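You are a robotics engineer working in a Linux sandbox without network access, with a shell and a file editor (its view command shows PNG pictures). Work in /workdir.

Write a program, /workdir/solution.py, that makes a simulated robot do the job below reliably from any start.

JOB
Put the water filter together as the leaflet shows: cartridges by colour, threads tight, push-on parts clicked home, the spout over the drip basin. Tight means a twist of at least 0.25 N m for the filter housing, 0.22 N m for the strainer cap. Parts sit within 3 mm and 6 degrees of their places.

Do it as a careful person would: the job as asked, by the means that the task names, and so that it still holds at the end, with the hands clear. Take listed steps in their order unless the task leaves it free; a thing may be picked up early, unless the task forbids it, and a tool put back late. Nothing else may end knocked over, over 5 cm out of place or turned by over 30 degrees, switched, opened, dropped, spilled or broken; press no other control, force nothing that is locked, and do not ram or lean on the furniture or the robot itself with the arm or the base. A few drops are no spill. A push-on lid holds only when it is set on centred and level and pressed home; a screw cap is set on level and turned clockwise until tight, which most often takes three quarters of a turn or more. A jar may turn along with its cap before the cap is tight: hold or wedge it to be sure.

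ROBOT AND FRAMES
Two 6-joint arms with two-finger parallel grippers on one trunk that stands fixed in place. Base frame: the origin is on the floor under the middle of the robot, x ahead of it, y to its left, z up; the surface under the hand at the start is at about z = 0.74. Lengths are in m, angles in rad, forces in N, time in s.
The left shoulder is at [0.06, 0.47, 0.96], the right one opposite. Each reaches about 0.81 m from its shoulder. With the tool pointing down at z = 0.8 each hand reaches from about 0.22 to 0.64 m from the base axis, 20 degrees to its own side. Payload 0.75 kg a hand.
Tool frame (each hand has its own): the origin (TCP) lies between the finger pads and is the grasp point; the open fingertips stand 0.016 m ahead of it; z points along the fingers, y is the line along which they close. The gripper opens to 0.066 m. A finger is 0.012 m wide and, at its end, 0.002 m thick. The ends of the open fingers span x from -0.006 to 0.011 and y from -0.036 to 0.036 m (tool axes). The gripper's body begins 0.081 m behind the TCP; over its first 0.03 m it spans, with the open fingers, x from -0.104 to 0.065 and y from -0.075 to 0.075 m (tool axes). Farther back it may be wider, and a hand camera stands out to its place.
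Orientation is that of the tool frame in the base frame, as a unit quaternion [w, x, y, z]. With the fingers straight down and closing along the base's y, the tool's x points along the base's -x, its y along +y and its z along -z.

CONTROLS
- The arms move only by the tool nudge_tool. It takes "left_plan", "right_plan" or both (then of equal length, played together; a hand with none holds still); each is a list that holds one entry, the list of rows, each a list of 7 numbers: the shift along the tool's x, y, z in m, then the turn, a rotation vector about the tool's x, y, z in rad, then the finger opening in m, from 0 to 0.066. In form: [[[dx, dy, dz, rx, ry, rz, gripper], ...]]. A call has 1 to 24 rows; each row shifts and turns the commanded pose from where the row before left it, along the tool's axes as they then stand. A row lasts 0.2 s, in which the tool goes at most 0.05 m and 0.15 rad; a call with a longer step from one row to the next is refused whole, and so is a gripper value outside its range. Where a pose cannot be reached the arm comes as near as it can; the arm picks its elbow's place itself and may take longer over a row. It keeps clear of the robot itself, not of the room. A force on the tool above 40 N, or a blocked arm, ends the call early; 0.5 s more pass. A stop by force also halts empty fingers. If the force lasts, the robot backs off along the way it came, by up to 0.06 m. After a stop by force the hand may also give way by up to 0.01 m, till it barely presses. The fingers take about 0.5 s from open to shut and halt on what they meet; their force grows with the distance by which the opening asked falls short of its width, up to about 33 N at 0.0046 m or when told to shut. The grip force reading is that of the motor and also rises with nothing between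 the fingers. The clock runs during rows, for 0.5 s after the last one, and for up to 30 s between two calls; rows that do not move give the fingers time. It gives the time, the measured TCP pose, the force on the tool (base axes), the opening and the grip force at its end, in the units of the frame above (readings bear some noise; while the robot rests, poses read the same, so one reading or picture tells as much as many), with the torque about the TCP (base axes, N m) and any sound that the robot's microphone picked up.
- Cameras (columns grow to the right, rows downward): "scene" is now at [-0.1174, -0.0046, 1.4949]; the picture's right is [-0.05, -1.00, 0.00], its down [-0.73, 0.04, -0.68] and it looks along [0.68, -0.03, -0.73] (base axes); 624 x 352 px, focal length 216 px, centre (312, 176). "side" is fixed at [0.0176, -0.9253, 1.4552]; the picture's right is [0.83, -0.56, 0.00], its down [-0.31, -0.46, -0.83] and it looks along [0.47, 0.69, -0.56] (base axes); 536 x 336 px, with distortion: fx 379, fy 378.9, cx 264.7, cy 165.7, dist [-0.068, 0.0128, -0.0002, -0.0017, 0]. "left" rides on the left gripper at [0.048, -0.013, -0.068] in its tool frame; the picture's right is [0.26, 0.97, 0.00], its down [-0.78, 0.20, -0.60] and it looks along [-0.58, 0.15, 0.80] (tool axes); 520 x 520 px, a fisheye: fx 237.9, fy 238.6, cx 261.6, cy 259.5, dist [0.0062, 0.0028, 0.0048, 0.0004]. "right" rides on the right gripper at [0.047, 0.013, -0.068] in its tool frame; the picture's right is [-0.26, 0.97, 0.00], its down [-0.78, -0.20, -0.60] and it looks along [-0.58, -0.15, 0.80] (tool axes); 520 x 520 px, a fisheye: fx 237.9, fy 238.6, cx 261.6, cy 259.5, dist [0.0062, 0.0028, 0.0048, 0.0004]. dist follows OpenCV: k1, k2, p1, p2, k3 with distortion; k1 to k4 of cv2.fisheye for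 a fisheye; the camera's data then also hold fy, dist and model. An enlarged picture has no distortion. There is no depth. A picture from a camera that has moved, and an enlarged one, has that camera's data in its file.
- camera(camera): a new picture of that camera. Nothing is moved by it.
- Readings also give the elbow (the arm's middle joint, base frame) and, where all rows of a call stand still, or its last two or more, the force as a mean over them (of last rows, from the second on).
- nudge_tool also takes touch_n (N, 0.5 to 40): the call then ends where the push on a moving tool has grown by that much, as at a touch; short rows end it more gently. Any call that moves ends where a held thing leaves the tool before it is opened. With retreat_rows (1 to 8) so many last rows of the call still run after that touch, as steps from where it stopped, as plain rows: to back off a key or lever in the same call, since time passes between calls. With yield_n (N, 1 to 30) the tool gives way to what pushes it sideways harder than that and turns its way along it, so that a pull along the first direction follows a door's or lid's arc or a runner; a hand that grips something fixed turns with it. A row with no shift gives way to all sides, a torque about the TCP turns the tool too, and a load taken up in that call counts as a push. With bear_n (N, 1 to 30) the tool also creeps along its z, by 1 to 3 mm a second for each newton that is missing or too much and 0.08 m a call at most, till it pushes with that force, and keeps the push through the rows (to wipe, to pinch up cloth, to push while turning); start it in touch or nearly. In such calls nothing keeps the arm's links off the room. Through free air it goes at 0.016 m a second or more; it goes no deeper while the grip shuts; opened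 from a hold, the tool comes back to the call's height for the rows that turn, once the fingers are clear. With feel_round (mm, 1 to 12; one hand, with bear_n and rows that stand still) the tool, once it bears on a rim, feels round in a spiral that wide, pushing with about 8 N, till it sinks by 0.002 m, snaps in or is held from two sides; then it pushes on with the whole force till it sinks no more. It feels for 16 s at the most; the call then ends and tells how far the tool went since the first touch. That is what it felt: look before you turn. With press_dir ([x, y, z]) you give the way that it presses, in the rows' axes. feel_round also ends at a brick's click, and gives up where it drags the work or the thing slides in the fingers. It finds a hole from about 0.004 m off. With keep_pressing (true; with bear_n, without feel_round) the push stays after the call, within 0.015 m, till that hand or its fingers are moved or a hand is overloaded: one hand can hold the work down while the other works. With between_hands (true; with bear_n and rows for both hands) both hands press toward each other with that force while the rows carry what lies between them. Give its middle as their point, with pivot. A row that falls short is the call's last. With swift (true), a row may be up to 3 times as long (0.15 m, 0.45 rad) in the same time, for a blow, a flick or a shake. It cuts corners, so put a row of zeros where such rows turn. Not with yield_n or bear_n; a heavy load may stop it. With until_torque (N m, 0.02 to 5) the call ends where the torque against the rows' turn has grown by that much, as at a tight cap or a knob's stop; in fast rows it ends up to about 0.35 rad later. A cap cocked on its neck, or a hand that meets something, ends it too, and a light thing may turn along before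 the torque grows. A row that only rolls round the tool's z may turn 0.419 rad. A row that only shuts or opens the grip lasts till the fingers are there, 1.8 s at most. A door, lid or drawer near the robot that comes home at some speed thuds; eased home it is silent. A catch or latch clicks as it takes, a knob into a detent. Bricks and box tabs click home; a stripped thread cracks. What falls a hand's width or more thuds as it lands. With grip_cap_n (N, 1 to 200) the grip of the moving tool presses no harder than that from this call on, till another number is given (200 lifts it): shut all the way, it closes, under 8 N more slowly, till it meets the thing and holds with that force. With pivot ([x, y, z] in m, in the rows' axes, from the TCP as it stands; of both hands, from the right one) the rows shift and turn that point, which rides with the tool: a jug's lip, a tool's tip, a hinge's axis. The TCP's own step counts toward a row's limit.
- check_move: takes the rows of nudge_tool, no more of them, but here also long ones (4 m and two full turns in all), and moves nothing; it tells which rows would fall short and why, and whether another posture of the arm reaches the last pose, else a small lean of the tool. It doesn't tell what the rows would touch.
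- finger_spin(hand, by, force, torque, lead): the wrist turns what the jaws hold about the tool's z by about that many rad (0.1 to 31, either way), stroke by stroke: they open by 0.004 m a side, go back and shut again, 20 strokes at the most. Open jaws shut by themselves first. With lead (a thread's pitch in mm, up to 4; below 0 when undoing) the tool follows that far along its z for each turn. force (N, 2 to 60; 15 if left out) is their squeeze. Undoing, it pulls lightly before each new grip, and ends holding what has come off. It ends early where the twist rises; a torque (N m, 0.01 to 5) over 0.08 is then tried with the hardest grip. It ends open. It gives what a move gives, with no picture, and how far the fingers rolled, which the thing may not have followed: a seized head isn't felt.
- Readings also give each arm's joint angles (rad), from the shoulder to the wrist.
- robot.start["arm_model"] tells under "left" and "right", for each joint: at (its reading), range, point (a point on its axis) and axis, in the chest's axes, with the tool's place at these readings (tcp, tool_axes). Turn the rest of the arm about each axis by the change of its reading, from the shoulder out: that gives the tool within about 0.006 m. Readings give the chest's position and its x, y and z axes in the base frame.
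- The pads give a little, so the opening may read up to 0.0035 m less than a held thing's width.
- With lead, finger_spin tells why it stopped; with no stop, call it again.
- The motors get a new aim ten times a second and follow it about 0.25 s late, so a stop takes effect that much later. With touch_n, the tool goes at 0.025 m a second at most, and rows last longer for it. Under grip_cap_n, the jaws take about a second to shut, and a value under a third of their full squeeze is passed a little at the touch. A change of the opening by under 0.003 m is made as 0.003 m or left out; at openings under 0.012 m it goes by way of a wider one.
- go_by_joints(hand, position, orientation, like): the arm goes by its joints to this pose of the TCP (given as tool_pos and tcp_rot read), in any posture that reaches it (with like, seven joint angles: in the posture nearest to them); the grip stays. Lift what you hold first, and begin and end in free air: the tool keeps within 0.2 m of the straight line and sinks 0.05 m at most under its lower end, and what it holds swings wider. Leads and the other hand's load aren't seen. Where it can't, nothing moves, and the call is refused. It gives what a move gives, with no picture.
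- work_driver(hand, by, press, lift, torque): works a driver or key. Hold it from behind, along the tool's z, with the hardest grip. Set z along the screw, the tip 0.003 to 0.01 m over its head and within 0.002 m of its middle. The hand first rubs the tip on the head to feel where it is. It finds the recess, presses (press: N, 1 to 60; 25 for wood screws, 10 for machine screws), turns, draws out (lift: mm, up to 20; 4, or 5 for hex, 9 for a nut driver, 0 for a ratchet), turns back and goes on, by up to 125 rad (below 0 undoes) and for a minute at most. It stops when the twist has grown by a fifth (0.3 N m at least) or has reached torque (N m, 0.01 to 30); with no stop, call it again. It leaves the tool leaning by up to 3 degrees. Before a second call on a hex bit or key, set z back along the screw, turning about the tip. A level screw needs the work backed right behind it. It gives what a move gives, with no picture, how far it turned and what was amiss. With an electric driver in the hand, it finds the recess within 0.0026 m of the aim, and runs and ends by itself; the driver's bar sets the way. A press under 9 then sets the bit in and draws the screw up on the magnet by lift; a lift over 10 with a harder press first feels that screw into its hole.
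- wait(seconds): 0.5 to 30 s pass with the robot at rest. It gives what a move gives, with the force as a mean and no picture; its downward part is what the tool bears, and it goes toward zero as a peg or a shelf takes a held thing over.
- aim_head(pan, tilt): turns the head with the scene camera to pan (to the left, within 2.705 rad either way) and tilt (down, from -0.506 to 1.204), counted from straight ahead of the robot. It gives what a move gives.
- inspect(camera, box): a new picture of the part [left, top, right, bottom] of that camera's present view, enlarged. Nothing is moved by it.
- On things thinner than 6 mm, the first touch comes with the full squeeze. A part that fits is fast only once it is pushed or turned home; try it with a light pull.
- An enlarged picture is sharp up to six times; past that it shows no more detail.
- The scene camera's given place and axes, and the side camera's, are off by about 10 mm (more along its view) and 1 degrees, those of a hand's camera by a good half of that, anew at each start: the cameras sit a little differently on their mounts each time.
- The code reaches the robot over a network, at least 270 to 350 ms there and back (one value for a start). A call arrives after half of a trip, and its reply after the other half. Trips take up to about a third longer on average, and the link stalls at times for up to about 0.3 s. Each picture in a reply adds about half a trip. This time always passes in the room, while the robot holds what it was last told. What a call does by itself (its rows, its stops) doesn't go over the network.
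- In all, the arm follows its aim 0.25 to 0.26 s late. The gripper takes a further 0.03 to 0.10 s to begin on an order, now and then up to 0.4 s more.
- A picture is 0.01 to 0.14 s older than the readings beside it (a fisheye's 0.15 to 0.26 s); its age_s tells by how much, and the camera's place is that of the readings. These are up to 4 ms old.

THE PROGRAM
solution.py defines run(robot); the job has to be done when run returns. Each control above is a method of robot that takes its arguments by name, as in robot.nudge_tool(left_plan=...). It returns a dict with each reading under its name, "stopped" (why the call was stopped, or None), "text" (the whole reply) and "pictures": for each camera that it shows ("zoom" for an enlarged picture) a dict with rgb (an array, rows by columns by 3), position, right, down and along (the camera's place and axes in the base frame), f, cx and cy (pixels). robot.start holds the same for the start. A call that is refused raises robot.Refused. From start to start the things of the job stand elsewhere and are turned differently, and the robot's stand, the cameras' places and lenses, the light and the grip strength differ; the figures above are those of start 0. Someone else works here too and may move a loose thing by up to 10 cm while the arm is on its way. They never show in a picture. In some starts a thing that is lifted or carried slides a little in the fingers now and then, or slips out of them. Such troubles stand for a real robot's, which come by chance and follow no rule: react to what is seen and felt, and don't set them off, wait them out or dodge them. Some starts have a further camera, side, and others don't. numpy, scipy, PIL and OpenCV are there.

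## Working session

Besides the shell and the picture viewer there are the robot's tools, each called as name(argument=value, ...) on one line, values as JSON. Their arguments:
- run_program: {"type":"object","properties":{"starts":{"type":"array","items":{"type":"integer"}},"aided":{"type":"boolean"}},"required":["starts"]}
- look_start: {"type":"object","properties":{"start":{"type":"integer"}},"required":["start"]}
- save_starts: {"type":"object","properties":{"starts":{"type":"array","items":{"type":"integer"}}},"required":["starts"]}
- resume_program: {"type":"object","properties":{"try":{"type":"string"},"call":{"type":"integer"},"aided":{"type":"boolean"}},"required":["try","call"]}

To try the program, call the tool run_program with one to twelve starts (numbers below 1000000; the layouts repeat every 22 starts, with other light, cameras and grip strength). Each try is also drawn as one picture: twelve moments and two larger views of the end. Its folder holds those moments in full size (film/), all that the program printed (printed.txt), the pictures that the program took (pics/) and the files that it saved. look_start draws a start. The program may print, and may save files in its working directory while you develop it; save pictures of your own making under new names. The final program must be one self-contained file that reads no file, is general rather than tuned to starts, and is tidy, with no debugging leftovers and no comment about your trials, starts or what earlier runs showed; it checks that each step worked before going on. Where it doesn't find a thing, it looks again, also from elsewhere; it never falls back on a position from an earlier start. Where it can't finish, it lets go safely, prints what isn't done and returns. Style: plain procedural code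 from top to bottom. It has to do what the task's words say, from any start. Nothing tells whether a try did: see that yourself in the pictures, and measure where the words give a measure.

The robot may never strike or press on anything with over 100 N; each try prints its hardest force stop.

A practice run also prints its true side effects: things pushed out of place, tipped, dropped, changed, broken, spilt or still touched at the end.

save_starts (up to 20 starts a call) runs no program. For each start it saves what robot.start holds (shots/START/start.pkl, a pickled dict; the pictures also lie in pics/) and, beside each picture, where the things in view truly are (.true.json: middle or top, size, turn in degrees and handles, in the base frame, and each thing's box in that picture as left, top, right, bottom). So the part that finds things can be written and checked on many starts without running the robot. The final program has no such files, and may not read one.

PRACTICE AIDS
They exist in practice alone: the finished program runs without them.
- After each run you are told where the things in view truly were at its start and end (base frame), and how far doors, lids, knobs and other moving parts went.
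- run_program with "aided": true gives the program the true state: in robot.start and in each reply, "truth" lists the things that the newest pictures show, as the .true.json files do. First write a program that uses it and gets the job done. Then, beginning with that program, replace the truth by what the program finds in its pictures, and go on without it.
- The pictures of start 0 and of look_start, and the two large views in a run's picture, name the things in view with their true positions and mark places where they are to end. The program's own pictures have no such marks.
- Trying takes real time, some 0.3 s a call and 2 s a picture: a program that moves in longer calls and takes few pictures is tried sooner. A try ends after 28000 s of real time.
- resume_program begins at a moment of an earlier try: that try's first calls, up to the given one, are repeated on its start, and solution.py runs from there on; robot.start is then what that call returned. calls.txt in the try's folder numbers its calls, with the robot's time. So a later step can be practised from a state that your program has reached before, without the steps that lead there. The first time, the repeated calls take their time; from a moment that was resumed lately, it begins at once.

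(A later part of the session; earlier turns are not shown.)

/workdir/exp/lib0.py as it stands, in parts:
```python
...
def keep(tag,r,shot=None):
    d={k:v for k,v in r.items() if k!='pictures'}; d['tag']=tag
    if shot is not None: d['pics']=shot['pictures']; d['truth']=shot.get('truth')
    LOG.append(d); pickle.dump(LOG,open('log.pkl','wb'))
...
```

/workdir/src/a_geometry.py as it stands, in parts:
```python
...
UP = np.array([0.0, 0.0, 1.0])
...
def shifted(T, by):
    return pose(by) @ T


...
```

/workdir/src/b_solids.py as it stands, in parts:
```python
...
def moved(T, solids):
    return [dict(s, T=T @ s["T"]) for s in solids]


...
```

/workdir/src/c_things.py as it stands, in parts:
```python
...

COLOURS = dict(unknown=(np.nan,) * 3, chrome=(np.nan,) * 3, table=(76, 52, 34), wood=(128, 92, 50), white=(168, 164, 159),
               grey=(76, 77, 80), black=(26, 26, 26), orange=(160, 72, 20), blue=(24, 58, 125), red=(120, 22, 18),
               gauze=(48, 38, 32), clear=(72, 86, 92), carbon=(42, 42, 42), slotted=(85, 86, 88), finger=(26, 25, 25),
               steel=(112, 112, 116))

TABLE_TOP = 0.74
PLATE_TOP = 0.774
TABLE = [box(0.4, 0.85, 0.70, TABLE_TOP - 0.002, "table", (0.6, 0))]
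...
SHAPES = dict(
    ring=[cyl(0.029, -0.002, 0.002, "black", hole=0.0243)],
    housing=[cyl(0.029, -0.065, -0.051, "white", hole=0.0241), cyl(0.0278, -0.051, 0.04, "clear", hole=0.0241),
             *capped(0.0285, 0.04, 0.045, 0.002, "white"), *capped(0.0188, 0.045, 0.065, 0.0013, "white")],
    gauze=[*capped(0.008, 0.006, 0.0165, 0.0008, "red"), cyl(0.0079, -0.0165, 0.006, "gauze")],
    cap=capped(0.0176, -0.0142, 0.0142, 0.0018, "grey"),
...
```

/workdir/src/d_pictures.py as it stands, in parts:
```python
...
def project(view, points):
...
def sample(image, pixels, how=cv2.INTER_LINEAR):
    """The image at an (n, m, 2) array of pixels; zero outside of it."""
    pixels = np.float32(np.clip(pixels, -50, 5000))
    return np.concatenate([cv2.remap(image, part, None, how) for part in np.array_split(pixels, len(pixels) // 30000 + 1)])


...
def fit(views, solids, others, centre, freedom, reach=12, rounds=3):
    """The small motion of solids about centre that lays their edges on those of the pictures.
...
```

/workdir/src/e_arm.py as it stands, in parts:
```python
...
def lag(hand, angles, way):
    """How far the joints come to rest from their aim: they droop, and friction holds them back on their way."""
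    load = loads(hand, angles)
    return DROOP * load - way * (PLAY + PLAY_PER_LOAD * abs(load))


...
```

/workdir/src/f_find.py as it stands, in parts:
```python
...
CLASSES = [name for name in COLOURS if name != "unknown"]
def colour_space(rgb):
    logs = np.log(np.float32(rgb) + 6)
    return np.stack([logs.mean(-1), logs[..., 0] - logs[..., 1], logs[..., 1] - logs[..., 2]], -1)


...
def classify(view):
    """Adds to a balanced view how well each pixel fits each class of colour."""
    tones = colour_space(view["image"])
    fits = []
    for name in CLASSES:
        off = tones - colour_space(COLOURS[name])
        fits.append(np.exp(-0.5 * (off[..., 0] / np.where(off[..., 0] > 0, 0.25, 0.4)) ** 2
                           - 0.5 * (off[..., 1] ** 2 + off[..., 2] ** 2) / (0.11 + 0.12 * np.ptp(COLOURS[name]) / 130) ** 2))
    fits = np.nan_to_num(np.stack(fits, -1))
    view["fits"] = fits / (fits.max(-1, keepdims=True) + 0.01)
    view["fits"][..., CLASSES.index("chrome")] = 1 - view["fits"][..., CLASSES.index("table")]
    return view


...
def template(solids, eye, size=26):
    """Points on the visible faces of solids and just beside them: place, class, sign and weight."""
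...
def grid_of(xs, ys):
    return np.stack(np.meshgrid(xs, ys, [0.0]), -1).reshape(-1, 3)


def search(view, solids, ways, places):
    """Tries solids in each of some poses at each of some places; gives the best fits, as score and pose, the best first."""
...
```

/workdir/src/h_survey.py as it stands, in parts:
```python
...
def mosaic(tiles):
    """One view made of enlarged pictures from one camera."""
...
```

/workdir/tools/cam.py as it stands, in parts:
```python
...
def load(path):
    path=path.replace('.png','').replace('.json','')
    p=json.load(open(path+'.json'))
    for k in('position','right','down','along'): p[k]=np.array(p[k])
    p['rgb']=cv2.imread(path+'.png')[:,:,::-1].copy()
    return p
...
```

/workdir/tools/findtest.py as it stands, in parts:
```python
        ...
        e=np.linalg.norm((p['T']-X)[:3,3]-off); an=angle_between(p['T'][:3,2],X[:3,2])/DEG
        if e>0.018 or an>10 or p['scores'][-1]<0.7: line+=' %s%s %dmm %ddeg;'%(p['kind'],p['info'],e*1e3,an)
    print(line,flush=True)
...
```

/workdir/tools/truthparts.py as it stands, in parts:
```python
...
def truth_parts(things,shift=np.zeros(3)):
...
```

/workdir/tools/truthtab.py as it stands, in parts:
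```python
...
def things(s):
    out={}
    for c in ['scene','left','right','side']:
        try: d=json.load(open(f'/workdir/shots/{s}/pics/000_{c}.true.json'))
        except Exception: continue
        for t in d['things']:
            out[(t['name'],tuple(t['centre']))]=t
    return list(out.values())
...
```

```bash
cd /workdir; cat > tools/colours.py <<'E'
exec(open('/workdir/tools/dev.py').read()); exec(open('/workdir/tools/truthparts.py').read())
sys.path.insert(0,'tools'); from truthtab import things
import collections
C=collections.defaultdict(list)
for s in (44,45,46,47,50,51,52,53):
    K=pickle.load(open('runs/010_start%d/keep.pkl'%s,'rb')); up=(PLATE_TOP-K['base'][2,3])*UP
    view=classify(mosaic([dict(t,T=shifted(t['T'],up),image=np.float32(t['image'])) for t in K['tiles']])); eye=view['T'][:3,3]
    for p in truth_parts(things(s%22)):
        if p['kind']=='spout': continue
        T=search(view,SHAPES[p['kind']],[p['T']],grid_of(np.arange(-.02,.02,.002),np.arange(-.02,.02,.002)))[0][1]
        M,sh,n,_=fit([view],moved(T,SHAPES[p['kind']]),TABLE,T[:3,3],np.diag([.004,.004,.001,.01,.01,.1]),8)
        if sh<0.6: continue
        pts,kinds,inside,w=template(moved(M@T,SHAPES[p['kind']]),eye); px=sample(view['image'],project(view,pts)[:,None])[:,0]
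        for k in np.unique(kinds): C[p['kind'],CLASSES[k]].append(px[inside&(kinds==k)])
for k,v in C.items():
    v=np.vstack(v); t=colour_space(v)-colour_space(COLOURS[k[1]]); print(k,np.median(v,0).round(),COLOURS[k[1]],'L',np.percentile(t[:,0],[10,50,90]).round(2),'a',np.percentile(t[:,1],[10,50,90]).round(2),'b',np.percentile(t[:,2],[10,50,90]).round(2))
E
python3 tools/colours.py; python3 -c "
import cv2
a=cv2.imread('/workdir/view/find_46.png'); cv2.imwrite('/workdir/view/a.png',a[:400,300:1200])"
```

```text
('sediment', 'white') [163. 155. 146.] (168, 164, 159) L [-0.36 -0.05  0.15] a [-0.01  0.02  0.08] b [-0.03  0.03  0.06]
('sediment', 'orange') [163.  81.  24.] (160, 72, 20) L [-0.48  0.09  0.27] a [-0.19 -0.07 -0.02] b [-0.47 -0.    0.48]
('carbon', 'black') [31. 29. 28.] (26, 26, 26) L [-0.46  0.1   0.3 ] a [-0.02  0.06  0.22] b [-0.03  0.02  0.16]
('carbon', 'carbon') [37. 35. 36.] (42, 42, 42) L [-0.44 -0.13  0.07] a [0.01 0.04 0.1 ] b [-0.04 -0.    0.05]
('membrane', 'white') [154. 154. 161.] (168, 164, 159) L [-0.35 -0.05  0.14] a [-0.06 -0.04 -0.02] b [-0.12 -0.07 -0.01]
('membrane', 'blue') [ 36.  74. 131.] (24, 58, 125) L [-0.32  0.23  0.35] a [-0.    0.11  0.6 ] b [0.05 0.13 0.33]
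('gauze', 'red') [127.  30.  25.] (120, 22, 18) L [-0.27  0.21  0.29] a [-0.55 -0.11  0.1 ] b [-0.03  0.06  0.23]
('gauze', 'gauze') [44. 27. 16.] (48, 38, 32) L [-0.47 -0.3  -0.09] a [0.08 0.19 0.51] b [0.11 0.27 0.45]
('basin', 'grey') [57. 57. 58.] (76, 77, 80) L [-0.49 -0.28 -0.06] a [-0.01  0.01  0.06] b [-0.03  0.01  0.05]
('housing', 'white') [160. 156. 147.] (168, 164, 159) L [-0.48 -0.06  0.2 ] a [-0.02  0.    0.04] b [-0.02  0.03  0.06]
('housing', 'clear') [78. 86. 89.] (72, 86, 92) L [-0.23  0.01  0.24] a [0.03 0.08 0.19] b [-0.02  0.03  0.1 ]
('cap', 'grey') [81. 81. 81.] (76, 77, 80) L [-0.42  0.04  0.15] a [-0.02  0.01  0.09] b [-0.05  0.01  0.07]
('elbow', 'white') [169. 165. 157.] (168, 164, 159) L [-0.5  0.   0.2] a [-0.02  0.01  0.04] b [-0.01  0.02  0.05]
('elbow', 'blue') [61. 65. 94.] (24, 58, 125) L [-0.16  0.15  0.72] a [0.33 0.65 0.92] b [0.17 0.43 0.7 ]
('knob', 'blue') [ 34.  70. 127.] (24, 58, 125) L [-0.24  0.17  0.28] a [0.01 0.11 0.51] b [0.05 0.13 0.25]
('ring', 'black') [26. 23. 20.] (26, 26, 26) L [-0.31 -0.1   0.19] a [0.05 0.15 0.27] b [0.04 0.15 0.32]
('grid', 'chrome') [75. 76. 76.] (nan, nan, nan) L [nan nan nan] a [nan nan nan] b [nan nan nan]
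('grid', 'black') [50. 49. 51.] (26, 26, 26) L [0.32 0.55 0.8 ] a [-0.02  0.    0.03] b [-0.05 -0.02  0.01]
('grid', 'slotted') [80. 78. 80.] (85, 86, 88) L [-0.37 -0.08  0.11] a [-0.01  0.02  0.11] b [-0.04  0.01  0.07]
```

View /workdir/view/a.png

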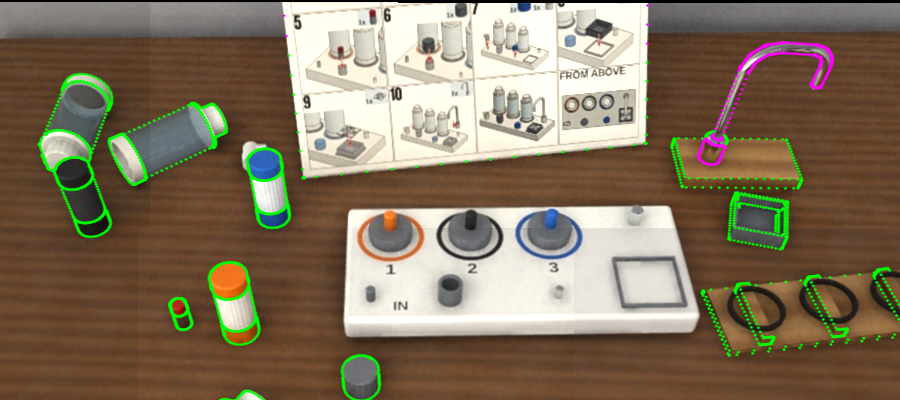

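```bash
cd /workdir; python3 - <<'E'
p='src/c_things.py'; s=open(p).read()
a=s.index('COLOURS = dict'); b=s.index('TABLE_TOP = ')
s=s[:a]+'''COLOURS = dict(unknown=(np.nan,) * 3, chrome=(np.nan,) * 3, table=(76, 52, 34), wood=(128, 92, 50), white=(168, 164, 159),
               grey=(74, 74, 76), black=(27, 26, 24), orange=(162, 78, 23), blue=(31, 67, 127), red=(125, 27, 22),
               gauze=(45, 32, 24), clear=(76, 86, 90), carbon=(39, 38, 38), slotted=(82, 82, 84), finger=(26, 25, 25),
               steel=(112, 112, 116))

'''+s[b:]
open(p,'w').write(s)
p='src/f_find.py'; s=open(p).read()
s=s.replace('''        fits.append(np.exp(-0.5 * (off[..., 0] / np.where(off[..., 0] > 0, 0.25, 0.4)) ** 2
                           - 0.5 * (off[..., 1] ** 2 + off[..., 2] ** 2) / (0.11 + 0.12 * np.ptp(COLOURS[name]) / 130) ** 2))''','''        leeway = 0.08 + 0.0014 * np.ptp(COLOURS[name]) + 100 / np.max(COLOURS[name]) ** 2
        fits.append(np.exp(-0.5 * (off[..., 0] / np.where(off[..., 0] > 0, 0.25, 0.4)) ** 2
                           - 0.5 * (off[..., 1] ** 2 + off[..., 2] ** 2) / leeway ** 2))''')
open(p,'w').write(s)
p='tools/findtest.py'; s=open(p).read()
s=s.replace("line+=' %s%s %dmm %ddeg;'%(p['kind'],p['info'],e*1e3,an)","line+=' %s%s %dmm %ddeg%s;'%(p['kind'],p['info'],e*1e3,an,np.round(p['T'][:3,3],2) if e>0.03 else '')")
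open(p,'w').write(s)
E
(python3 tools/findtest.py 010_44 010_45 010_46 010_47 > /tmp/a.txt 2>&1 &  python3 tools/findtest.py 010_48 010_50 010_51 010_52 010_53 > /tmp/b.txt 2>&1; wait); cat /tmp/a.txt /tmp/b.txt | sed 's/(s[^)]*)  *fx/ fx/g'
```

```text
== 010_44 0 fx 1.00 fx 0.86 fx 1.00(s0.71 n98 m0.92 t0.39)  10s 35s
 spout0.40(s0.52 n124 m0.67 t0.45) 6mm 0deg;
== 010_45 1 fx 1.00 fx 0.90 fx 1.00(s0.75 n87 m0.96 t0.54)  10s 34s
 elbow0.79(s0.66 n34 m0.82 t0.74) 14mm 95deg; spout0.42(s0.61 n125 m0.64 t0.42) 9mm 0deg;
== 010_46 2 fx 1.00 fx 0.85 fx 1.00(s0.70 n97 m0.94 t0.48)  9s 46s
 elbow0.33(s0.30 n30 m0.78 t0.86) MISSING; spout0.58(s0.60 n124 m0.74 t0.55) 12mm 0deg;
== 010_47 3 fx 1.00 fx 0.89 fx 1.00(s0.71 n99 m0.92 t0.43)  9s 35s
 spout0.43(s0.54 n124 m0.68 t0.44) 7mm 0deg;
== 010_48 4 fx 0.90 fx 0.92 fx 1.00(s0.77 n88 m0.95 t0.59)  11s 38s
 housing1.00(s0.80 n164 m0.95 t0.92) 0mm 89deg; housing1.00(s0.80 n164 m0.95 t0.92) 1mm 88deg; spout0.41(s0.56 n122 m0.66 t0.58) 4mm 0deg;
== 010_50 6 fx 1.00 fx 0.89 fx 1.00(s0.72 n98 m0.93 t0.42)  9s 41s
 elbow0.08(s0.77 n9 m0.93 t0.03) MISSING; spout0.58(s0.56 n130 m0.76 t0.58) 6mm 0deg;
== 010_51 7 fx 1.00 fx 0.89 fx 1.00(s0.70 n88 m0.95 t0.52)  10s 37s
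 spout0.56(s0.55 n127 m0.76 t0.57) 4mm 0deg;
== 010_52 8 fx 1.00 fx 0.91 fx 1.00(s0.72 n99 m0.92 t0.43)  10s 35s
 spout0.42(s0.58 n125 m0.65 t0.42) 13mm 0deg;
== 010_53 9 fx 1.00 fx 0.98 fx 1.00(s0.71 n97 m0.94 t0.48)  9s 34s
 spout0.44(s0.56 n128 m0.68 t0.45) 5mm 0deg;
```

```bash
cd /workdir
python3 - <<'E'
exec(open('/workdir/tools/dev.py').read())
for s,h in ((1,'left'),(2,'left'),(2,'right')):
    C=pickle.load(open(f'runs/016_start{s}/calls.pkl','rb')); last=-99; n=0
    for i,c in enumerate(C[:-1]):
        r=c['reply']
        if h+'_plan' not in c['kw'] and c['kw'].get('hand')!=h: continue
        if r.get('stopped'): last=n
        n+=1
        if n-last<9 and n<last+9 and (s,h)!=(9,9):
            q=np.array(r[h+'_joint angles'])[[0,1,3,4,5,6]]*([1]*6 if h=='right' else [-1,1,1,-1,1,-1]); aim=C[i+1]['aim'][h]
            print(s,c['n'],c['name'][:6],str(r.get('stopped'))[:22],np.round((q-aim)*1e3).astype(int),'droop',np.round(lag(h,q,0)*1e3).astype(int)[[1,2,4]],'Mz %.2f'%r[h+'_torque'][2])
E
grep -n -i -A6 "moving\|went\|turn" runs/016_start1/printed.txt | head -20
```

```text
1 157 nudge_ stopped in row 6 (left [ 1 -1  1 -1 -1  4] droop [24  8  2] Mz -0.16
1 158 nudge_ None [ -1  23   2   4   9 -14] droop [24  8  2] Mz 0.04
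1 159 nudge_ None [ 12  10 -32   1  27  10] droop [25  8  0] Mz -0.17
1 160 nudge_ None [ 14   8 -26   9  39   2] droop [25  8  0] Mz -0.08
1 161 nudge_ stopped in row 3 (left [ 0  1 -2 -3  1  1] droop [24  8  1] Mz 0.09
1 162 nudge_ None [ 0 16  5 -3  0  1] droop [24  8  1] Mz -0.09
1 163 nudge_ None [ 5 -8  2 -1  4  3] droop [25  8  0] Mz -0.09
1 164 nudge_ None [ 5 -6  3  2 18  0] droop [25  8  0] Mz 0.13
1 165 nudge_ stopped in row 9 (left [-1  2 -3  0  2 -1] droop [23  8  3] Mz -0.02
1 166 nudge_ None [ 1 18  4 -2  2 -1] droop [23  8  4] Mz 0.06
1 167 nudge_ None [ 5 -4  0  2  2  2] droop [25  8  0] Mz -0.07
1 168 nudge_ None [ 7 -2 -4  4 20  3] droop [25  8  0] Mz 0.18
1 169 nudge_ stopped in row 7 (left [ 1 -1  1  1 -1 -2] droop [23  8  3] Mz 0.02
1 170 nudge_ None [ 1 16  8  8  2 -9] droop [23  8  3] Mz 0.00
1 171 nudge_ None [  4 -15  17   6  -8  -2] droop [25  8  0] Mz -0.12
1 172 nudge_ None [ 7 -9  8  4 13 -4] droop [25  8  0] Mz -0.18
1 173 nudge_ stopped in row 4 (left [ 0 -1  1 -1 -1  3] droop [24  8  2] Mz -0.09
1 174 nudge_ None [ 2 14  9  7 -3 -8] droop [24  8  2] Mz -0.01
1 175 nudge_ None [ 5 -2 -7  2  6  7] droop [25  8  0] Mz -0.12
1 176 nudge_ None [ 5 -2 -9  2 18  5] droop [25  8  0] Mz -0.11
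1 177 nudge_ stopped in row 4 (left [ 0 -1  0  0 -1  0] droop [24  8  2] Mz -0.12
1 178 nudge_ None [ 2 23  1 -1  0 -2] droop [24  8  2] Mz -0.05
1 179 nudge_ None [ 4 -1 -7  4  2  0] droop [25  8  1] Mz -0.13
1 180 nudge_ None [ 4 -1 -9  4 15 -2] droop [25  8  0] Mz -0.10
1 181 nudge_ stopped in row 8 (left [ 0  0  1 -4  1  5] droop [23  8  3] Mz -0.01
1 182 nudge_ None [ 1 23  3  1  8  0] droop [23  8  3] Mz 0.02
1 183 nudge_ None [  5 -11  12   4  -5   3] droop [25  8  0] Mz -0.10
1 184 nudge_ None [ 7 -8 10  6  8  3] droop [25  8  0] Mz -0.03
1 185 nudge_ stopped in row 4 (left [ 1  1 -2 -2  2  1] droop [24  8  1] Mz -0.05
1 186 nudge_ None [ 1 18  3  5  6 -8] droop [24  8  2] Mz -0.01
1 187 nudge_ None [ 4 -1 -9 -3 13  3] droop [25  8  0] Mz -0.03
1 188 nudge_ None [ 5 -1 -7  1 22  2] droop [25  8  0] Mz -0.10
1 189 nudge_ stopped in row 6 (left [ 1  0 -1 -2  3  3] droop [23  8  2] Mz -0.08
1 190 nudge_ None [ 1 24 -5  0  9 -2] droop [23  8  2] Mz -0.02
1 191 nudge_ None [  4   3 -16  -1   4   7] droop [25  8  1] Mz -0.01
1 192 nudge_ None [  9   3 -14   1  18   2] droop [25  8  0] Mz 0.20
1 193 nudge_ stopped in row 4 (left [-1  1 -1  0  2 -2] droop [24  8  2] Mz -0.08
1 194 nudge_ None [-1 23  1  9  7 -9] droop [24  8  2] Mz -0.06
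1 195 nudge_ None [  4  15 -30   1  15  -2] droop [25  8  0] Mz -0.02
1 196 nudge_ None [  5  15 -25   4  25  -2] droop [25  8  0] Mz -0.06
1 197 nudge_ stopped in row 7 (left [-1  0 -1  2 -1 -1] droop [23  8  3] Mz -0.03
1 198 nudge_ None [ 6 21  4  9  6 -2] droop [23  8  3] Mz 0.01
1 199 nudge_ None [  7   1 -16  -1   8  12] droop [25  8  1] Mz -0.09
1 200 nudge_ None [  9  10 -32   2  11   8] droop [25  8  1] Mz -0.01
1 201 nudge_ None [  1  26 -13   4   4   4] droop [25  8  1] Mz -0.17
1 202 go_by_ None [ 0 12  5 -3  4 -2] droop [25  8  0] Mz 0.07
1 203 nudge_ None [ -6  40   3   6   6 -11] droop [23  8  3] Mz 0.07
1 206 nudge_ None [1402 -955  549  -26  833   17] droop [8 8 1] Mz -0.07
1 221 nudge_ stopped in row 3 (left [ 1  2  0 -1  0  2] droop [23  8  2] Mz -0.11
1 224 nudge_ stopped in row 19 (lef [-1  1 -2  0  1  2] droop [25  8  2] Mz -0.02
1 227 nudge_ None [ 1392 -1153   847   -77   603   103] droop [9 8 1] Mz -0.07
1 228 nudge_ None [ 38  10  13 -34  -9  38] droop [7 8 1] Mz 0.01
1 229 go_by_ None [ 8  1 12 -2 -5  7] droop [7 8 1] Mz -0.06
1 233 nudge_ None [-1460   956  -410    26  -943   -11] droop [21  8  3] Mz -0.02
1 234 nudge_ None [-1  4 28  5 -4 -3] droop [22  8  3] Mz -0.03
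1 237 nudge_ None [-5  6 26  1 -3  1] droop [22  8  3] Mz -0.04
1 238 nudge_ None [-4  7 19 -5  3  9] droop [23  8  3] Mz -0.02
1 241 nudge_ stopped in row 3 (left [ 0  1 -1 -2  3  3] droop [23  7  2] Mz 0.04
1 244 nudge_ None [ 0 29 24 -3  9  2] droop [24  8  3] Mz -0.15
1 247 nudge_ None [ -7  80  16   1  -8 -20] droop [24  8  2] Mz 0.31
1 250 nudge_ None [  5  95  19 -14 -13  -3] droop [24  8  2] Mz 0.18
1 251 nudge_ None [ 3 95  3 -5 11 -2] droop [24  8  2] Mz -0.03
1 252 nudge_ None [ 3 95  4 -1 16  1] droop [24  8  2] Mz -0.11
1 253 nudge_ None [ 3 95  1 -1 24  4] droop [24  8  2] Mz -0.09
1 254 nudge_ None [ 3 95  4  0 17  2] droop [24  8  3] Mz -0.21
1 266 nudge_ stopped in row 13 (lef [ 1  0  0 -1  1  3] droop [23  8  2] Mz -0.05
1 267 nudge_ None [  1  16  10  11  -6 -10] droop [23  8  3] Mz -0.01
1 268 nudge_ None [ 11 -17  22  11  -6  -9] droop [25  8  0] Mz -0.12
1 269 nudge_ None [  6 -13   8  10   2 -13] droop [25  8  0] Mz 0.02
1 270 nudge_ None [ 4 20 -1  9 -5 -7] droop [24  8  1] Mz -0.12
1 271 go_by_ None [ 0 14 -1 -4  6  2] droop [24  8  0] Mz 0.08
1 272 nudge_ None [ -8  41   3   9   6 -16] droop [23  8  3] Mz 0.07
1 275 nudge_ None [1406 -959  558  -29  828   22] droop [8 8 1] Mz 0.00
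2 393 nudge_ stopped in row 16 (lef [ 0  1  0  2  0 -1] droop [24  9  1] Mz 0.07
2 396 nudge_ None [ 11 -90 -62 -29  -4 -47] droop [25  9  1] Mz -0.03
2 399 nudge_ None [  13 -120  -87  -65  -19  -31] droop [25  9  1] Mz 0.19
2 402 nudge_ None [  15 -124  -83  -52  -27  -46] droop [25  9  1] Mz 0.27
2 403 nudge_ stopped in row 2 (left [ 0  1  0  4  1 -4] droop [25  9  1] Mz -0.08
2 404 nudge_ None [  -2   39   69 -451  -16  458] droop [25  9 -1] Mz 0.09
2 405 nudge_ None [  4 -75 -44 -29  -1 -25] droop [25  9 -2] Mz 0.13
2 408 nudge_ None [ 34  -9  -2  14 -12 -12] droop [25  9  1] Mz 0.05
2 411 nudge_ None [ 53  24  -2  35 -10 -16] droop [25  9  1] Mz 0.02
2 414 nudge_ None [ 64  30  -3  37 -13  -6] droop [25  9  1] Mz -0.37
2 415 nudge_ None [ 91  -3  -5  51 -20 -16] droop [25  9  1] Mz -0.32
2 416 nudge_ None [ 37  34  -2  15 -11  -1] droop [25  9  1] Mz 0.06
2 440 nudge_ stopped in row 4 (left [ 1  0  0  4  0 -4] droop [25  9  1] Mz 0.01
2 441 nudge_ None [32  2 -4 12 -9 -6] droop [25  9  1] Mz -0.14
2 442 nudge_ None [ 65   2 -11  24 -14 -12] droop [25  9  1] Mz -0.32
2 443 nudge_ None [ 91 -13  -7  22 -30  -3] droop [25  9  1] Mz -0.38
2 444 nudge_ None [119 -14  -7  10 -41  11] droop [25  9  1] Mz -0.10
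2 445 nudge_ stopped in row 5 (left [ 0  1 -3  2  3 -2] droop [25  9  1] Mz 0.00
2 446 nudge_ None [ 34   3  -5  19  -7 -12] droop [25  9  1] Mz -0.19
2 447 nudge_ None [ 63 -11  -8  27 -15  -9] droop [25  9  1] Mz -0.24
2 448 nudge_ None [ 92 -10 -15  28 -21  -8] droop [25  9  1] Mz -0.35
2 449 nudge_ None [120 -10 -15  19 -33   1] droop [25  9  1] Mz -0.14
2 450 nudge_ stopped in row 5 (left [-1  1 -1  4 -2 -2] droop [25  9  1] Mz 0.00
2 451 nudge_ None [ 32   1  -4  17 -11  -8] droop [25  9  1] Mz -0.11
2 452 nudge_ None [ 60   2 -14  22 -25 -12] droop [25  9  1] Mz -0.06
2 453 nudge_ None [ 89   2 -18  17 -33   0] droop [25  9  1] Mz 0.26
2 454 nudge_ None [ 3 33 -2  6  1 -3] droop [25  9  1] Mz -0.12
2 457 nudge_ None [ 28  -1 -19  26  -8 -18] droop [25  9  1] Mz -0.17
2 460 nudge_ None [ 42  -3 -26  32 -12 -20] droop [25  9  1] Mz -0.16
2 463 nudge_ None [ 57  -8 -21  20 -22  -4] droop [25  9  1] Mz 0.06
2 466 nudge_ stopped in row 8 (left [ 1  0 -2  7  0 -6] droop [25  9  1] Mz 0.04
2 467 nudge_ None [ 30   2  -5  16 -10 -13] droop [25  9  1] Mz 0.04
2 468 nudge_ None [ 56  -9 -16  38 -15 -30] droop [25  9  1] Mz 0.03
2 469 nudge_ None [ 80  -7 -22  45 -20 -26] droop [25  9  1] Mz -0.11
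2 470 nudge_ None [107  -7 -24  37 -25 -20] droop [25  9  1] Mz -0.18
2 471 nudge_ stopped in row 8 (left [ 1  2 -1 -2  1  4] droop [25  9  1] Mz 0.02
2 472 nudge_ None [31  2 -8  5 -4  4] droop [25  9  1] Mz -0.19
2 473 nudge_ None [ 53   4 -22  31 -14 -11] droop [25  9  1] Mz 0.14
2 474 nudge_ None [ 80   4 -26  37 -20 -11] droop [25  9  1] Mz 0.14
2 475 nudge_ None [106   4 -25   4 -30  18] droop [25  9  1] Mz -0.13
2 476 nudge_ stopped in row 8 (left [ 0  0  1  2  0 -1] droop [25  9  1] Mz -0.03
2 477 nudge_ None [ 28   2 -12  20 -12 -15] droop [25  9  1] Mz -0.19
2 478 nudge_ None [ 54   2 -19  34 -19 -17] droop [25  9  1] Mz 0.12
2 479 nudge_ None [ 80   2 -21  23 -27 -10] droop [25  9  1] Mz -0.19
2 480 nudge_ None [105   0 -22  25 -31 -17] droop [25  9  1] Mz 0.15
2 481 nudge_ stopped in row 8 (left [ 1  1  0  1  1 -1] droop [25  9  0] Mz 0.06
2 482 nudge_ None [31  2 -4  2 -5  4] droop [25  9  1] Mz -0.19
2 483 nudge_ None [ 58  -8 -13  18 -13  -7] droop [25  9  1] Mz 0.04
2 484 nudge_ None [ 83  -9 -16  28 -21 -15] droop [25  9  1] Mz 0.15
2 485 nudge_ None [109  -9 -21  32 -25  -6] droop [25  9  1] Mz 0.10
2 486 nudge_ stopped in row 9 (left [ 0 -1  1 -1  0  4] droop [25  9  1] Mz 0.00
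2 487 nudge_ None [ 30   1 -10  34  -5 -24] droop [25  9  1] Mz -0.02
2 488 nudge_ None [ 56   2 -20  29 -18 -19] droop [25  9  1] Mz 0.10
2 489 nudge_ None [ 2 30  5  4 -5  1] droop [25  9  1] Mz -0.11
2 492 nudge_ None [ 26  -1 -15  24  -8 -13] droop [25  9  1] Mz 0.06
2 495 nudge_ None [ 42  -5 -11  10 -17   5] droop [25  9  1] Mz 0.06
2 498 nudge_ None [ 57  -7 -16  19 -18   0] droop [25  9  1] Mz 0.06
2 499 nudge_ None [ 84  -9 -13   6 -25  16] droop [25  9  1] Mz -0.15
2 501 nudge_ stopped in row 8 (left [-1  0  2  0 -2  2] droop [25  9  1] Mz 0.06
2 502 nudge_ None [ 32  -9  -4  16 -10 -11] droop [25  9  1] Mz -0.02
2 503 nudge_ None [ 57  -8  -5  21 -19  -9] droop [25  9  1] Mz 0.04
2 504 nudge_ None [ 84 -10  -9  16 -28   6] droop [25  9  1] Mz -0.16
2 505 nudge_ None [111 -10 -16  29 -31  -5] droop [25  9  1] Mz 0.17
2 506 nudge_ stopped in row 8 (left [ 0  1  0 -2  3  3] droop [25  9  1] Mz 0.03
2 507 nudge_ None [32  1 -3 16 -4 -8] droop [25  9  1] Mz -0.18
2 508 nudge_ None [ 61   2 -14  22 -13 -13] droop [25  9  1] Mz 0.05
2 509 nudge_ None [ 88   2 -16  17 -23   1] droop [25  9  1] Mz 0.08
2 510 nudge_ None [114   1 -17  18 -34  -1] droop [25  9  1] Mz 0.08
2 511 nudge_ stopped in row 7 (left [1 0 1 0 0 0] droop [25  9  1] Mz -0.02
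2 512 nudge_ None [ 33   2  -3  15 -10  -4] droop [25  9  1] Mz -0.13
2 513 nudge_ None [ 61 -10 -11  34 -15 -16] droop [25  9  1] Mz -0.20
2 514 nudge_ None [ 88 -12 -10  17 -22   4] droop [25  9  1] Mz 0.03
2 515 nudge_ None [116 -11 -13  12 -29   8] droop [25  9  1] Mz -0.12
2 516 nudge_ stopped in row 7 (left [ 1  1 -1  4 -1 -2] droop [25  9  1] Mz 0.00
2 517 nudge_ None [ 32   2  -6  23  -9 -14] droop [25  9  1] Mz -0.13
2 518 nudge_ None [ 59 -10 -10  19 -17  -2] droop [25  9  1] Mz -0.07
2 519 nudge_ None [ 87  -9 -20  32 -24 -11] droop [25  9  1] Mz 0.02
2 520 nudge_ None [ 2 15  0 11  6 -9] droop [25  9  1] Mz -0.08
2 521 nudge_ None [ 2 15  0  9  5 -7] droop [25  9  1] Mz -0.06
2 522 nudge_ None [ -7  22 -13  10  -5 -17] droop [23  8  0] Mz 0.08
2 523 go_by_ None [ 0  7  5  6  0 -1] droop [23  8  0] Mz 0.01
2 242 nudge_ stopped in row 4 (righ [ 1  1  0 -2  0  2] droop [24  8  1] Mz -0.42
2 243 nudge_ None [  1  25  -7  -2  13 -16] droop [24  8  1] Mz -0.06
2 244 nudge_ None [  4   4 -23  -3  17  -5] droop [25  8  1] Mz -0.04
2 245 nudge_ None [  4   6 -25  -1  29  -5] droop [25  8  1] Mz 0.03
2 246 nudge_ stopped in row 3 (righ [ 0  2 -2 -1  2  0] droop [23  8  1] Mz -0.05
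2 247 nudge_ None [ 0 25  0 -1  3  0] droop [23  8  1] Mz -0.06
2 248 nudge_ None [ 4 -1 -9  1  3  9] droop [25  8  1] Mz -0.13
2 249 nudge_ None [  6  -1 -11   1  17   7] droop [25  8  1] Mz 0.10
2 250 nudge_ stopped in row 3 (righ [ 0  1  0 -3  0  3] droop [23  8  1] Mz 0.03
2 251 nudge_ None [ 0 22  1 -3  3  3] droop [23  8  1] Mz 0.01
2 252 nudge_ None [  4 -10   7   1   0   3] droop [25  8  1] Mz -0.11
2 253 nudge_ None [ 6 -5 -2  3 14  2] droop [25  8  1] Mz 0.17
2 254 nudge_ stopped in row 3 (righ [ 1  1 -2 -1  0  0] droop [23  8  1] Mz -0.06
2 255 nudge_ None [-1 25 -5 -1  4 -1] droop [23  8  1] Mz 0.06
2 256 nudge_ None [  1 -13  16   4  -9  -5] droop [25  8  1] Mz -0.14
2 257 nudge_ None [ 3 -1 -7  4 19 -9] droop [25  8  1] Mz -0.15
2 258 nudge_ stopped in row 3 (righ [ 1  2 -4 -2  2  0] droop [23  8  1] Mz -0.03
2 259 nudge_ None [ 1 25 -4 -2  5  0] droop [23  8  1] Mz -0.05
2 260 nudge_ None [ 4 -1 -9  3  3 10] droop [25  8  1] Mz -0.12
2 261 nudge_ None [  6   8 -25   3  26   7] droop [25  8  1] Mz -0.11
2 262 nudge_ stopped in row 3 (righ [ 0  1 -2 -2  1  1] droop [23  8  1] Mz -0.02
2 263 nudge_ None [ 0 25 -2 -2  6  1] droop [23  8  1] Mz -0.05
2 264 nudge_ None [ 4 -8  7  3 -4  3] droop [25  8  1] Mz -0.11
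2 265 nudge_ None [  6   4 -19   1  24   5] droop [25  8  1] Mz -0.10
2 266 nudge_ stopped in row 3 (righ [ 0  0  1  1  1 -1] droop [23  8  1] Mz -0.07
2 267 nudge_ None [ 0 23  5  2  3 -3] droop [23  8  1] Mz -0.03
2 268 nudge_ None [ 4 -6  3  4 -2  5] droop [25  8  1] Mz -0.15
2 269 nudge_ None [  6   6 -19   4  22   5] droop [25  8  1] Mz 0.24
2 270 nudge_ stopped in row 4 (righ [ 1 -1  0  0 -1 -1] droop [23  8  2] Mz -0.07
2 271 nudge_ None [ 1 22  1  0  3 -1] droop [23  8  2] Mz -0.07
2 272 nudge_ None [ 4 -6  3  1 -2  7] droop [25  8  1] Mz -0.09
2 273 nudge_ None [ 6 -5  0  1 12  3] droop [25  8  1] Mz -0.13
2 274 nudge_ stopped in row 3 (righ [ 0  1  0 -1 -1  1] droop [23  8  1] Mz -0.02
2 275 nudge_ None [ 0 15  8  2 -1 -3] droop [23  8  1] Mz -0.06
2 276 nudge_ None [ 6 -3 -5  3  7  7] droop [25  8  1] Mz -0.08
2 277 nudge_ None [ 6 -1  2  4  7 -4] droop [25  8  1] Mz 0.31
2 278 nudge_ stopped in row 4 (righ [ 1  1 -2  0  1  0] droop [23  8  2] Mz 0.01
2 279 nudge_ None [ 1 19  6  2  3 -2] droop [22  8  2] Mz 0.03
2 280 nudge_ None [  4 -10   5   3   1   3] droop [25  8  1] Mz -0.07
2 281 nudge_ None [ 4 -5 -5  4 17  2] droop [25  8  1] Mz -0.17
2 282 nudge_ stopped in row 3 (righ [ 1  2 -1 -1  1  0] droop [23  8  1] Mz -0.06
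2 283 nudge_ None [ 1 21  5 -1  3 -1] droop [23  8  1] Mz -0.08
2 284 nudge_ None [ 4  1 -9  1  1  3] droop [25  8  1] Mz -0.12
2 285 nudge_ None [  6   1 -11   4  15   0] droop [25  8  1] Mz 0.16
2 286 nudge_ stopped in row 3 (righ [ 1  1 -1 -1  0  1] droop [23  8  1] Mz -0.04
2 287 nudge_ None [ 1 21  7  3  1 -1] droop [23  8  1] Mz -0.02
2 288 nudge_ None [ 6 -3 -5  1  0 12] droop [25  8  1] Mz -0.11
2 289 nudge_ None [  8   8 -25   1  24  10] droop [25  8  1] Mz -0.11
2 290 nudge_ stopped in row 3 (righ [1 0 1 0 0 0] droop [23  8  1] Mz -0.06
2 291 nudge_ None [ 1 23 -1  0  6  0] droop [23  8  1] Mz -0.07
2 292 nudge_ None [  4   4 -21   3   8  12] droop [25  8  1] Mz -0.11
2 293 nudge_ None [  6   1 -12  10  15   7] droop [25  8  1] Mz 0.17
2 294 nudge_ stopped in row 3 (righ [-1 -1 -1  1  1 -2] droop [23  8  1] Mz -0.10
2 295 nudge_ None [-1 18  6  4  2 -7] droop [23  8  1] Mz -0.05
2 296 nudge_ None [ 4 -3 -2  3  3  2] droop [25  8  1] Mz -0.13
2 297 nudge_ None [ 6 -1 -4  4 12 -2] droop [25  8  1] Mz -0.19
2 298 nudge_ stopped in row 3 (righ [ 1  0 -4 -2  2  3] droop [23  8  1] Mz -0.02
2 299 nudge_ None [ 1 22  4  1  3  0] droop [23  8  1] Mz 0.06
2 300 nudge_ None [  4   1 -11   1   3   9] droop [25  8  1] Mz -0.15
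2 301 nudge_ None [  6   2 -14   3  19   9] droop [25  8  1] Mz -0.12
2 302 nudge_ stopped in row 3 (righ [ 0 -1  0 -1  0  1] droop [23  8  1] Mz -0.05
2 303 nudge_ None [ 0 15  6 -1  1  0] droop [23  8  1] Mz -0.09
2 304 nudge_ None [  4  -1 -11  -1   7  12] droop [25  8  1] Mz -0.13
2 305 nudge_ None [  6   1 -12   3  19   3] droop [25  8  1] Mz -0.08
2 306 nudge_ stopped in row 3 (righ [ 0  1 -1  0  0  0] droop [23  8  1] Mz -0.01
2 307 nudge_ None [ 0 18  7  4 -2 -2] droop [23  8  1] Mz 0.02
2 308 nudge_ None [ 4 -6  0 -3 -4 10] droop [25  8  1] Mz -0.12
2 309 nudge_ None [  6   6 -23   1  26   3] droop [25  8  1] Mz -0.11
2 310 nudge_ stopped in row 3 (righ [ 0  0  2 -1 -2 -1] droop [23  8  1] Mz -0.09
2 311 nudge_ None [ 0 21  6 -1  2 -1] droop [23  8  1] Mz -0.02
2 312 nudge_ None [ 4 -3 -9  4  3  9] droop [25  8  1] Mz -0.14
2 313 nudge_ None [  8   2 -25   3  12  10] droop [25  8  1] Mz -0.05
2 314 nudge_ None [  2  25 -15  -1   5   4] droop [24  8  1] Mz -0.15
2 315 go_by_ None [ 0 13 -2 -6  4  1] droop [24  8  1] Mz -0.02
2 316 nudge_ None [ -6  33   6   5   6 -14] droop [20  8  3] Mz 0.11
2 319 nudge_ None [ -2   7  19 -12   2   5] droop [21  8  3] Mz 0.16
2 324 nudge_ stopped in row 14 (rig [ 0  0  0 -1 -1  1] droop [22  8  3] Mz 0.02
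2 325 nudge_ stopped in row 4 (righ [-1  2 -1  1  1 -1] droop [22  8  2] Mz 0.00
2 328 nudge_ None [ -2  22  90 -20 -30 -16] droop [23  8  3] Mz 0.01
2 331 nudge_ None [  1  13 108 -20 -43 -20] droop [23  8  3] Mz 0.03
2 332 nudge_ stopped in row 5 (righ [ 0  3 -5  1  3 -2] droop [23  8  2] Mz -0.25
2 334 nudge_ stopped in row 9 (righ [ 0  0  2  0  0 -2] droop [23  8  2] Mz -0.18
2 336 nudge_ None [ 320 -239  541  -66 -330  370] droop [20  8  2] Mz 0.06
2 337 nudge_ None [  3 -47  -9 -26 -24   1] droop [20  8  2] Mz 0.06
2 338 nudge_ None [  3 -46  -3 -30 -31   3] droop [20  8  1] Mz 0.05
2 339 nudge_ None [  3 -48  -3 -28 -25   5] droop [20  8  1] Mz 0.06
2 340 nudge_ None [  3 -47  -5 -28 -20   4] droop [20  8  1] Mz 0.04
2 341 nudge_ None [  3 -50  -5 -25 -26   6] droop [20  8  1] Mz -0.09
2 342 nudge_ None [  5 -50  -5 -26 -30   7] droop [20  8  1] Mz -0.04
2 542 nudge_ stopped in row 6 (righ [ 0  0 -1  0  2 -2] droop [21  8  2] Mz -0.08
2 545 nudge_ None [ -4  26  73 -23 -13 -14] droop [22  9  3] Mz -0.03
2 548 nudge_ None [  1  63  84 -31 -18 -18] droop [22  9  3] Mz -0.01
2 551 nudge_ None [  5  76  72 -30 -10 -23] droop [22  9  3] Mz 0.07
2 552 nudge_ None [ -2  22  16 -10 -12   5] droop [22  8  3] Mz -0.15
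2 555 nudge_ None [ -1   3  39  -5 -33 -17] droop [23  8  3] Mz 0.35
2 558 nudge_ None [  1  -9  39  -6 -41 -15] droop [24  8  3] Mz 0.48
2 561 nudge_ None [  0  12  91 -22 -33  -7] droop [25  8  2] Mz 0.03
2 562 nudge_ stopped in row 3 (righ [ 1  2 -4  0  2  1] droop [25  8  2] Mz -0.04
2 564 nudge_ None [ 106 -682 1314  -81 -666  226] droop [17  8  2] Mz 0.41
2 565 nudge_ stopped in row 5 (righ [0 1 0 0 0 0] droop [16  8  3] Mz -0.39
2 566 nudge_ None [  -4 -113   92  -54    2   77] droop [14  8  3] Mz 0.28
2 567 nudge_ stopped in row 10 (rig [-1  0  0  1  1 -4] droop [13  8  3] Mz -0.29
2 568 nudge_ None [-3 16  6  1  6 -4] droop [13  8  3] Mz -0.27
2 569 nudge_ None [ 6  9  1  1  7 -4] droop [13  8  3] Mz 0.07
2 570 nudge_ None [ 13  12  -1   4  10 -10] droop [12  8  3] Mz -0.08
2 571 go_by_ None [ 0  4  4  1  0 -4] droop [12  8  3] Mz 0.03
2 572 nudge_ None [ 4  6 19 -6 -5  3] droop [19  6 -2] Mz -0.09
2 577 nudge_ None [-800 -733  249 -589  201 1799] droop [9 8 0] Mz 0.05
2 578 nudge_ None [  5  16   6   1  -8 -11] droop [7 8 1] Mz 0.11
```

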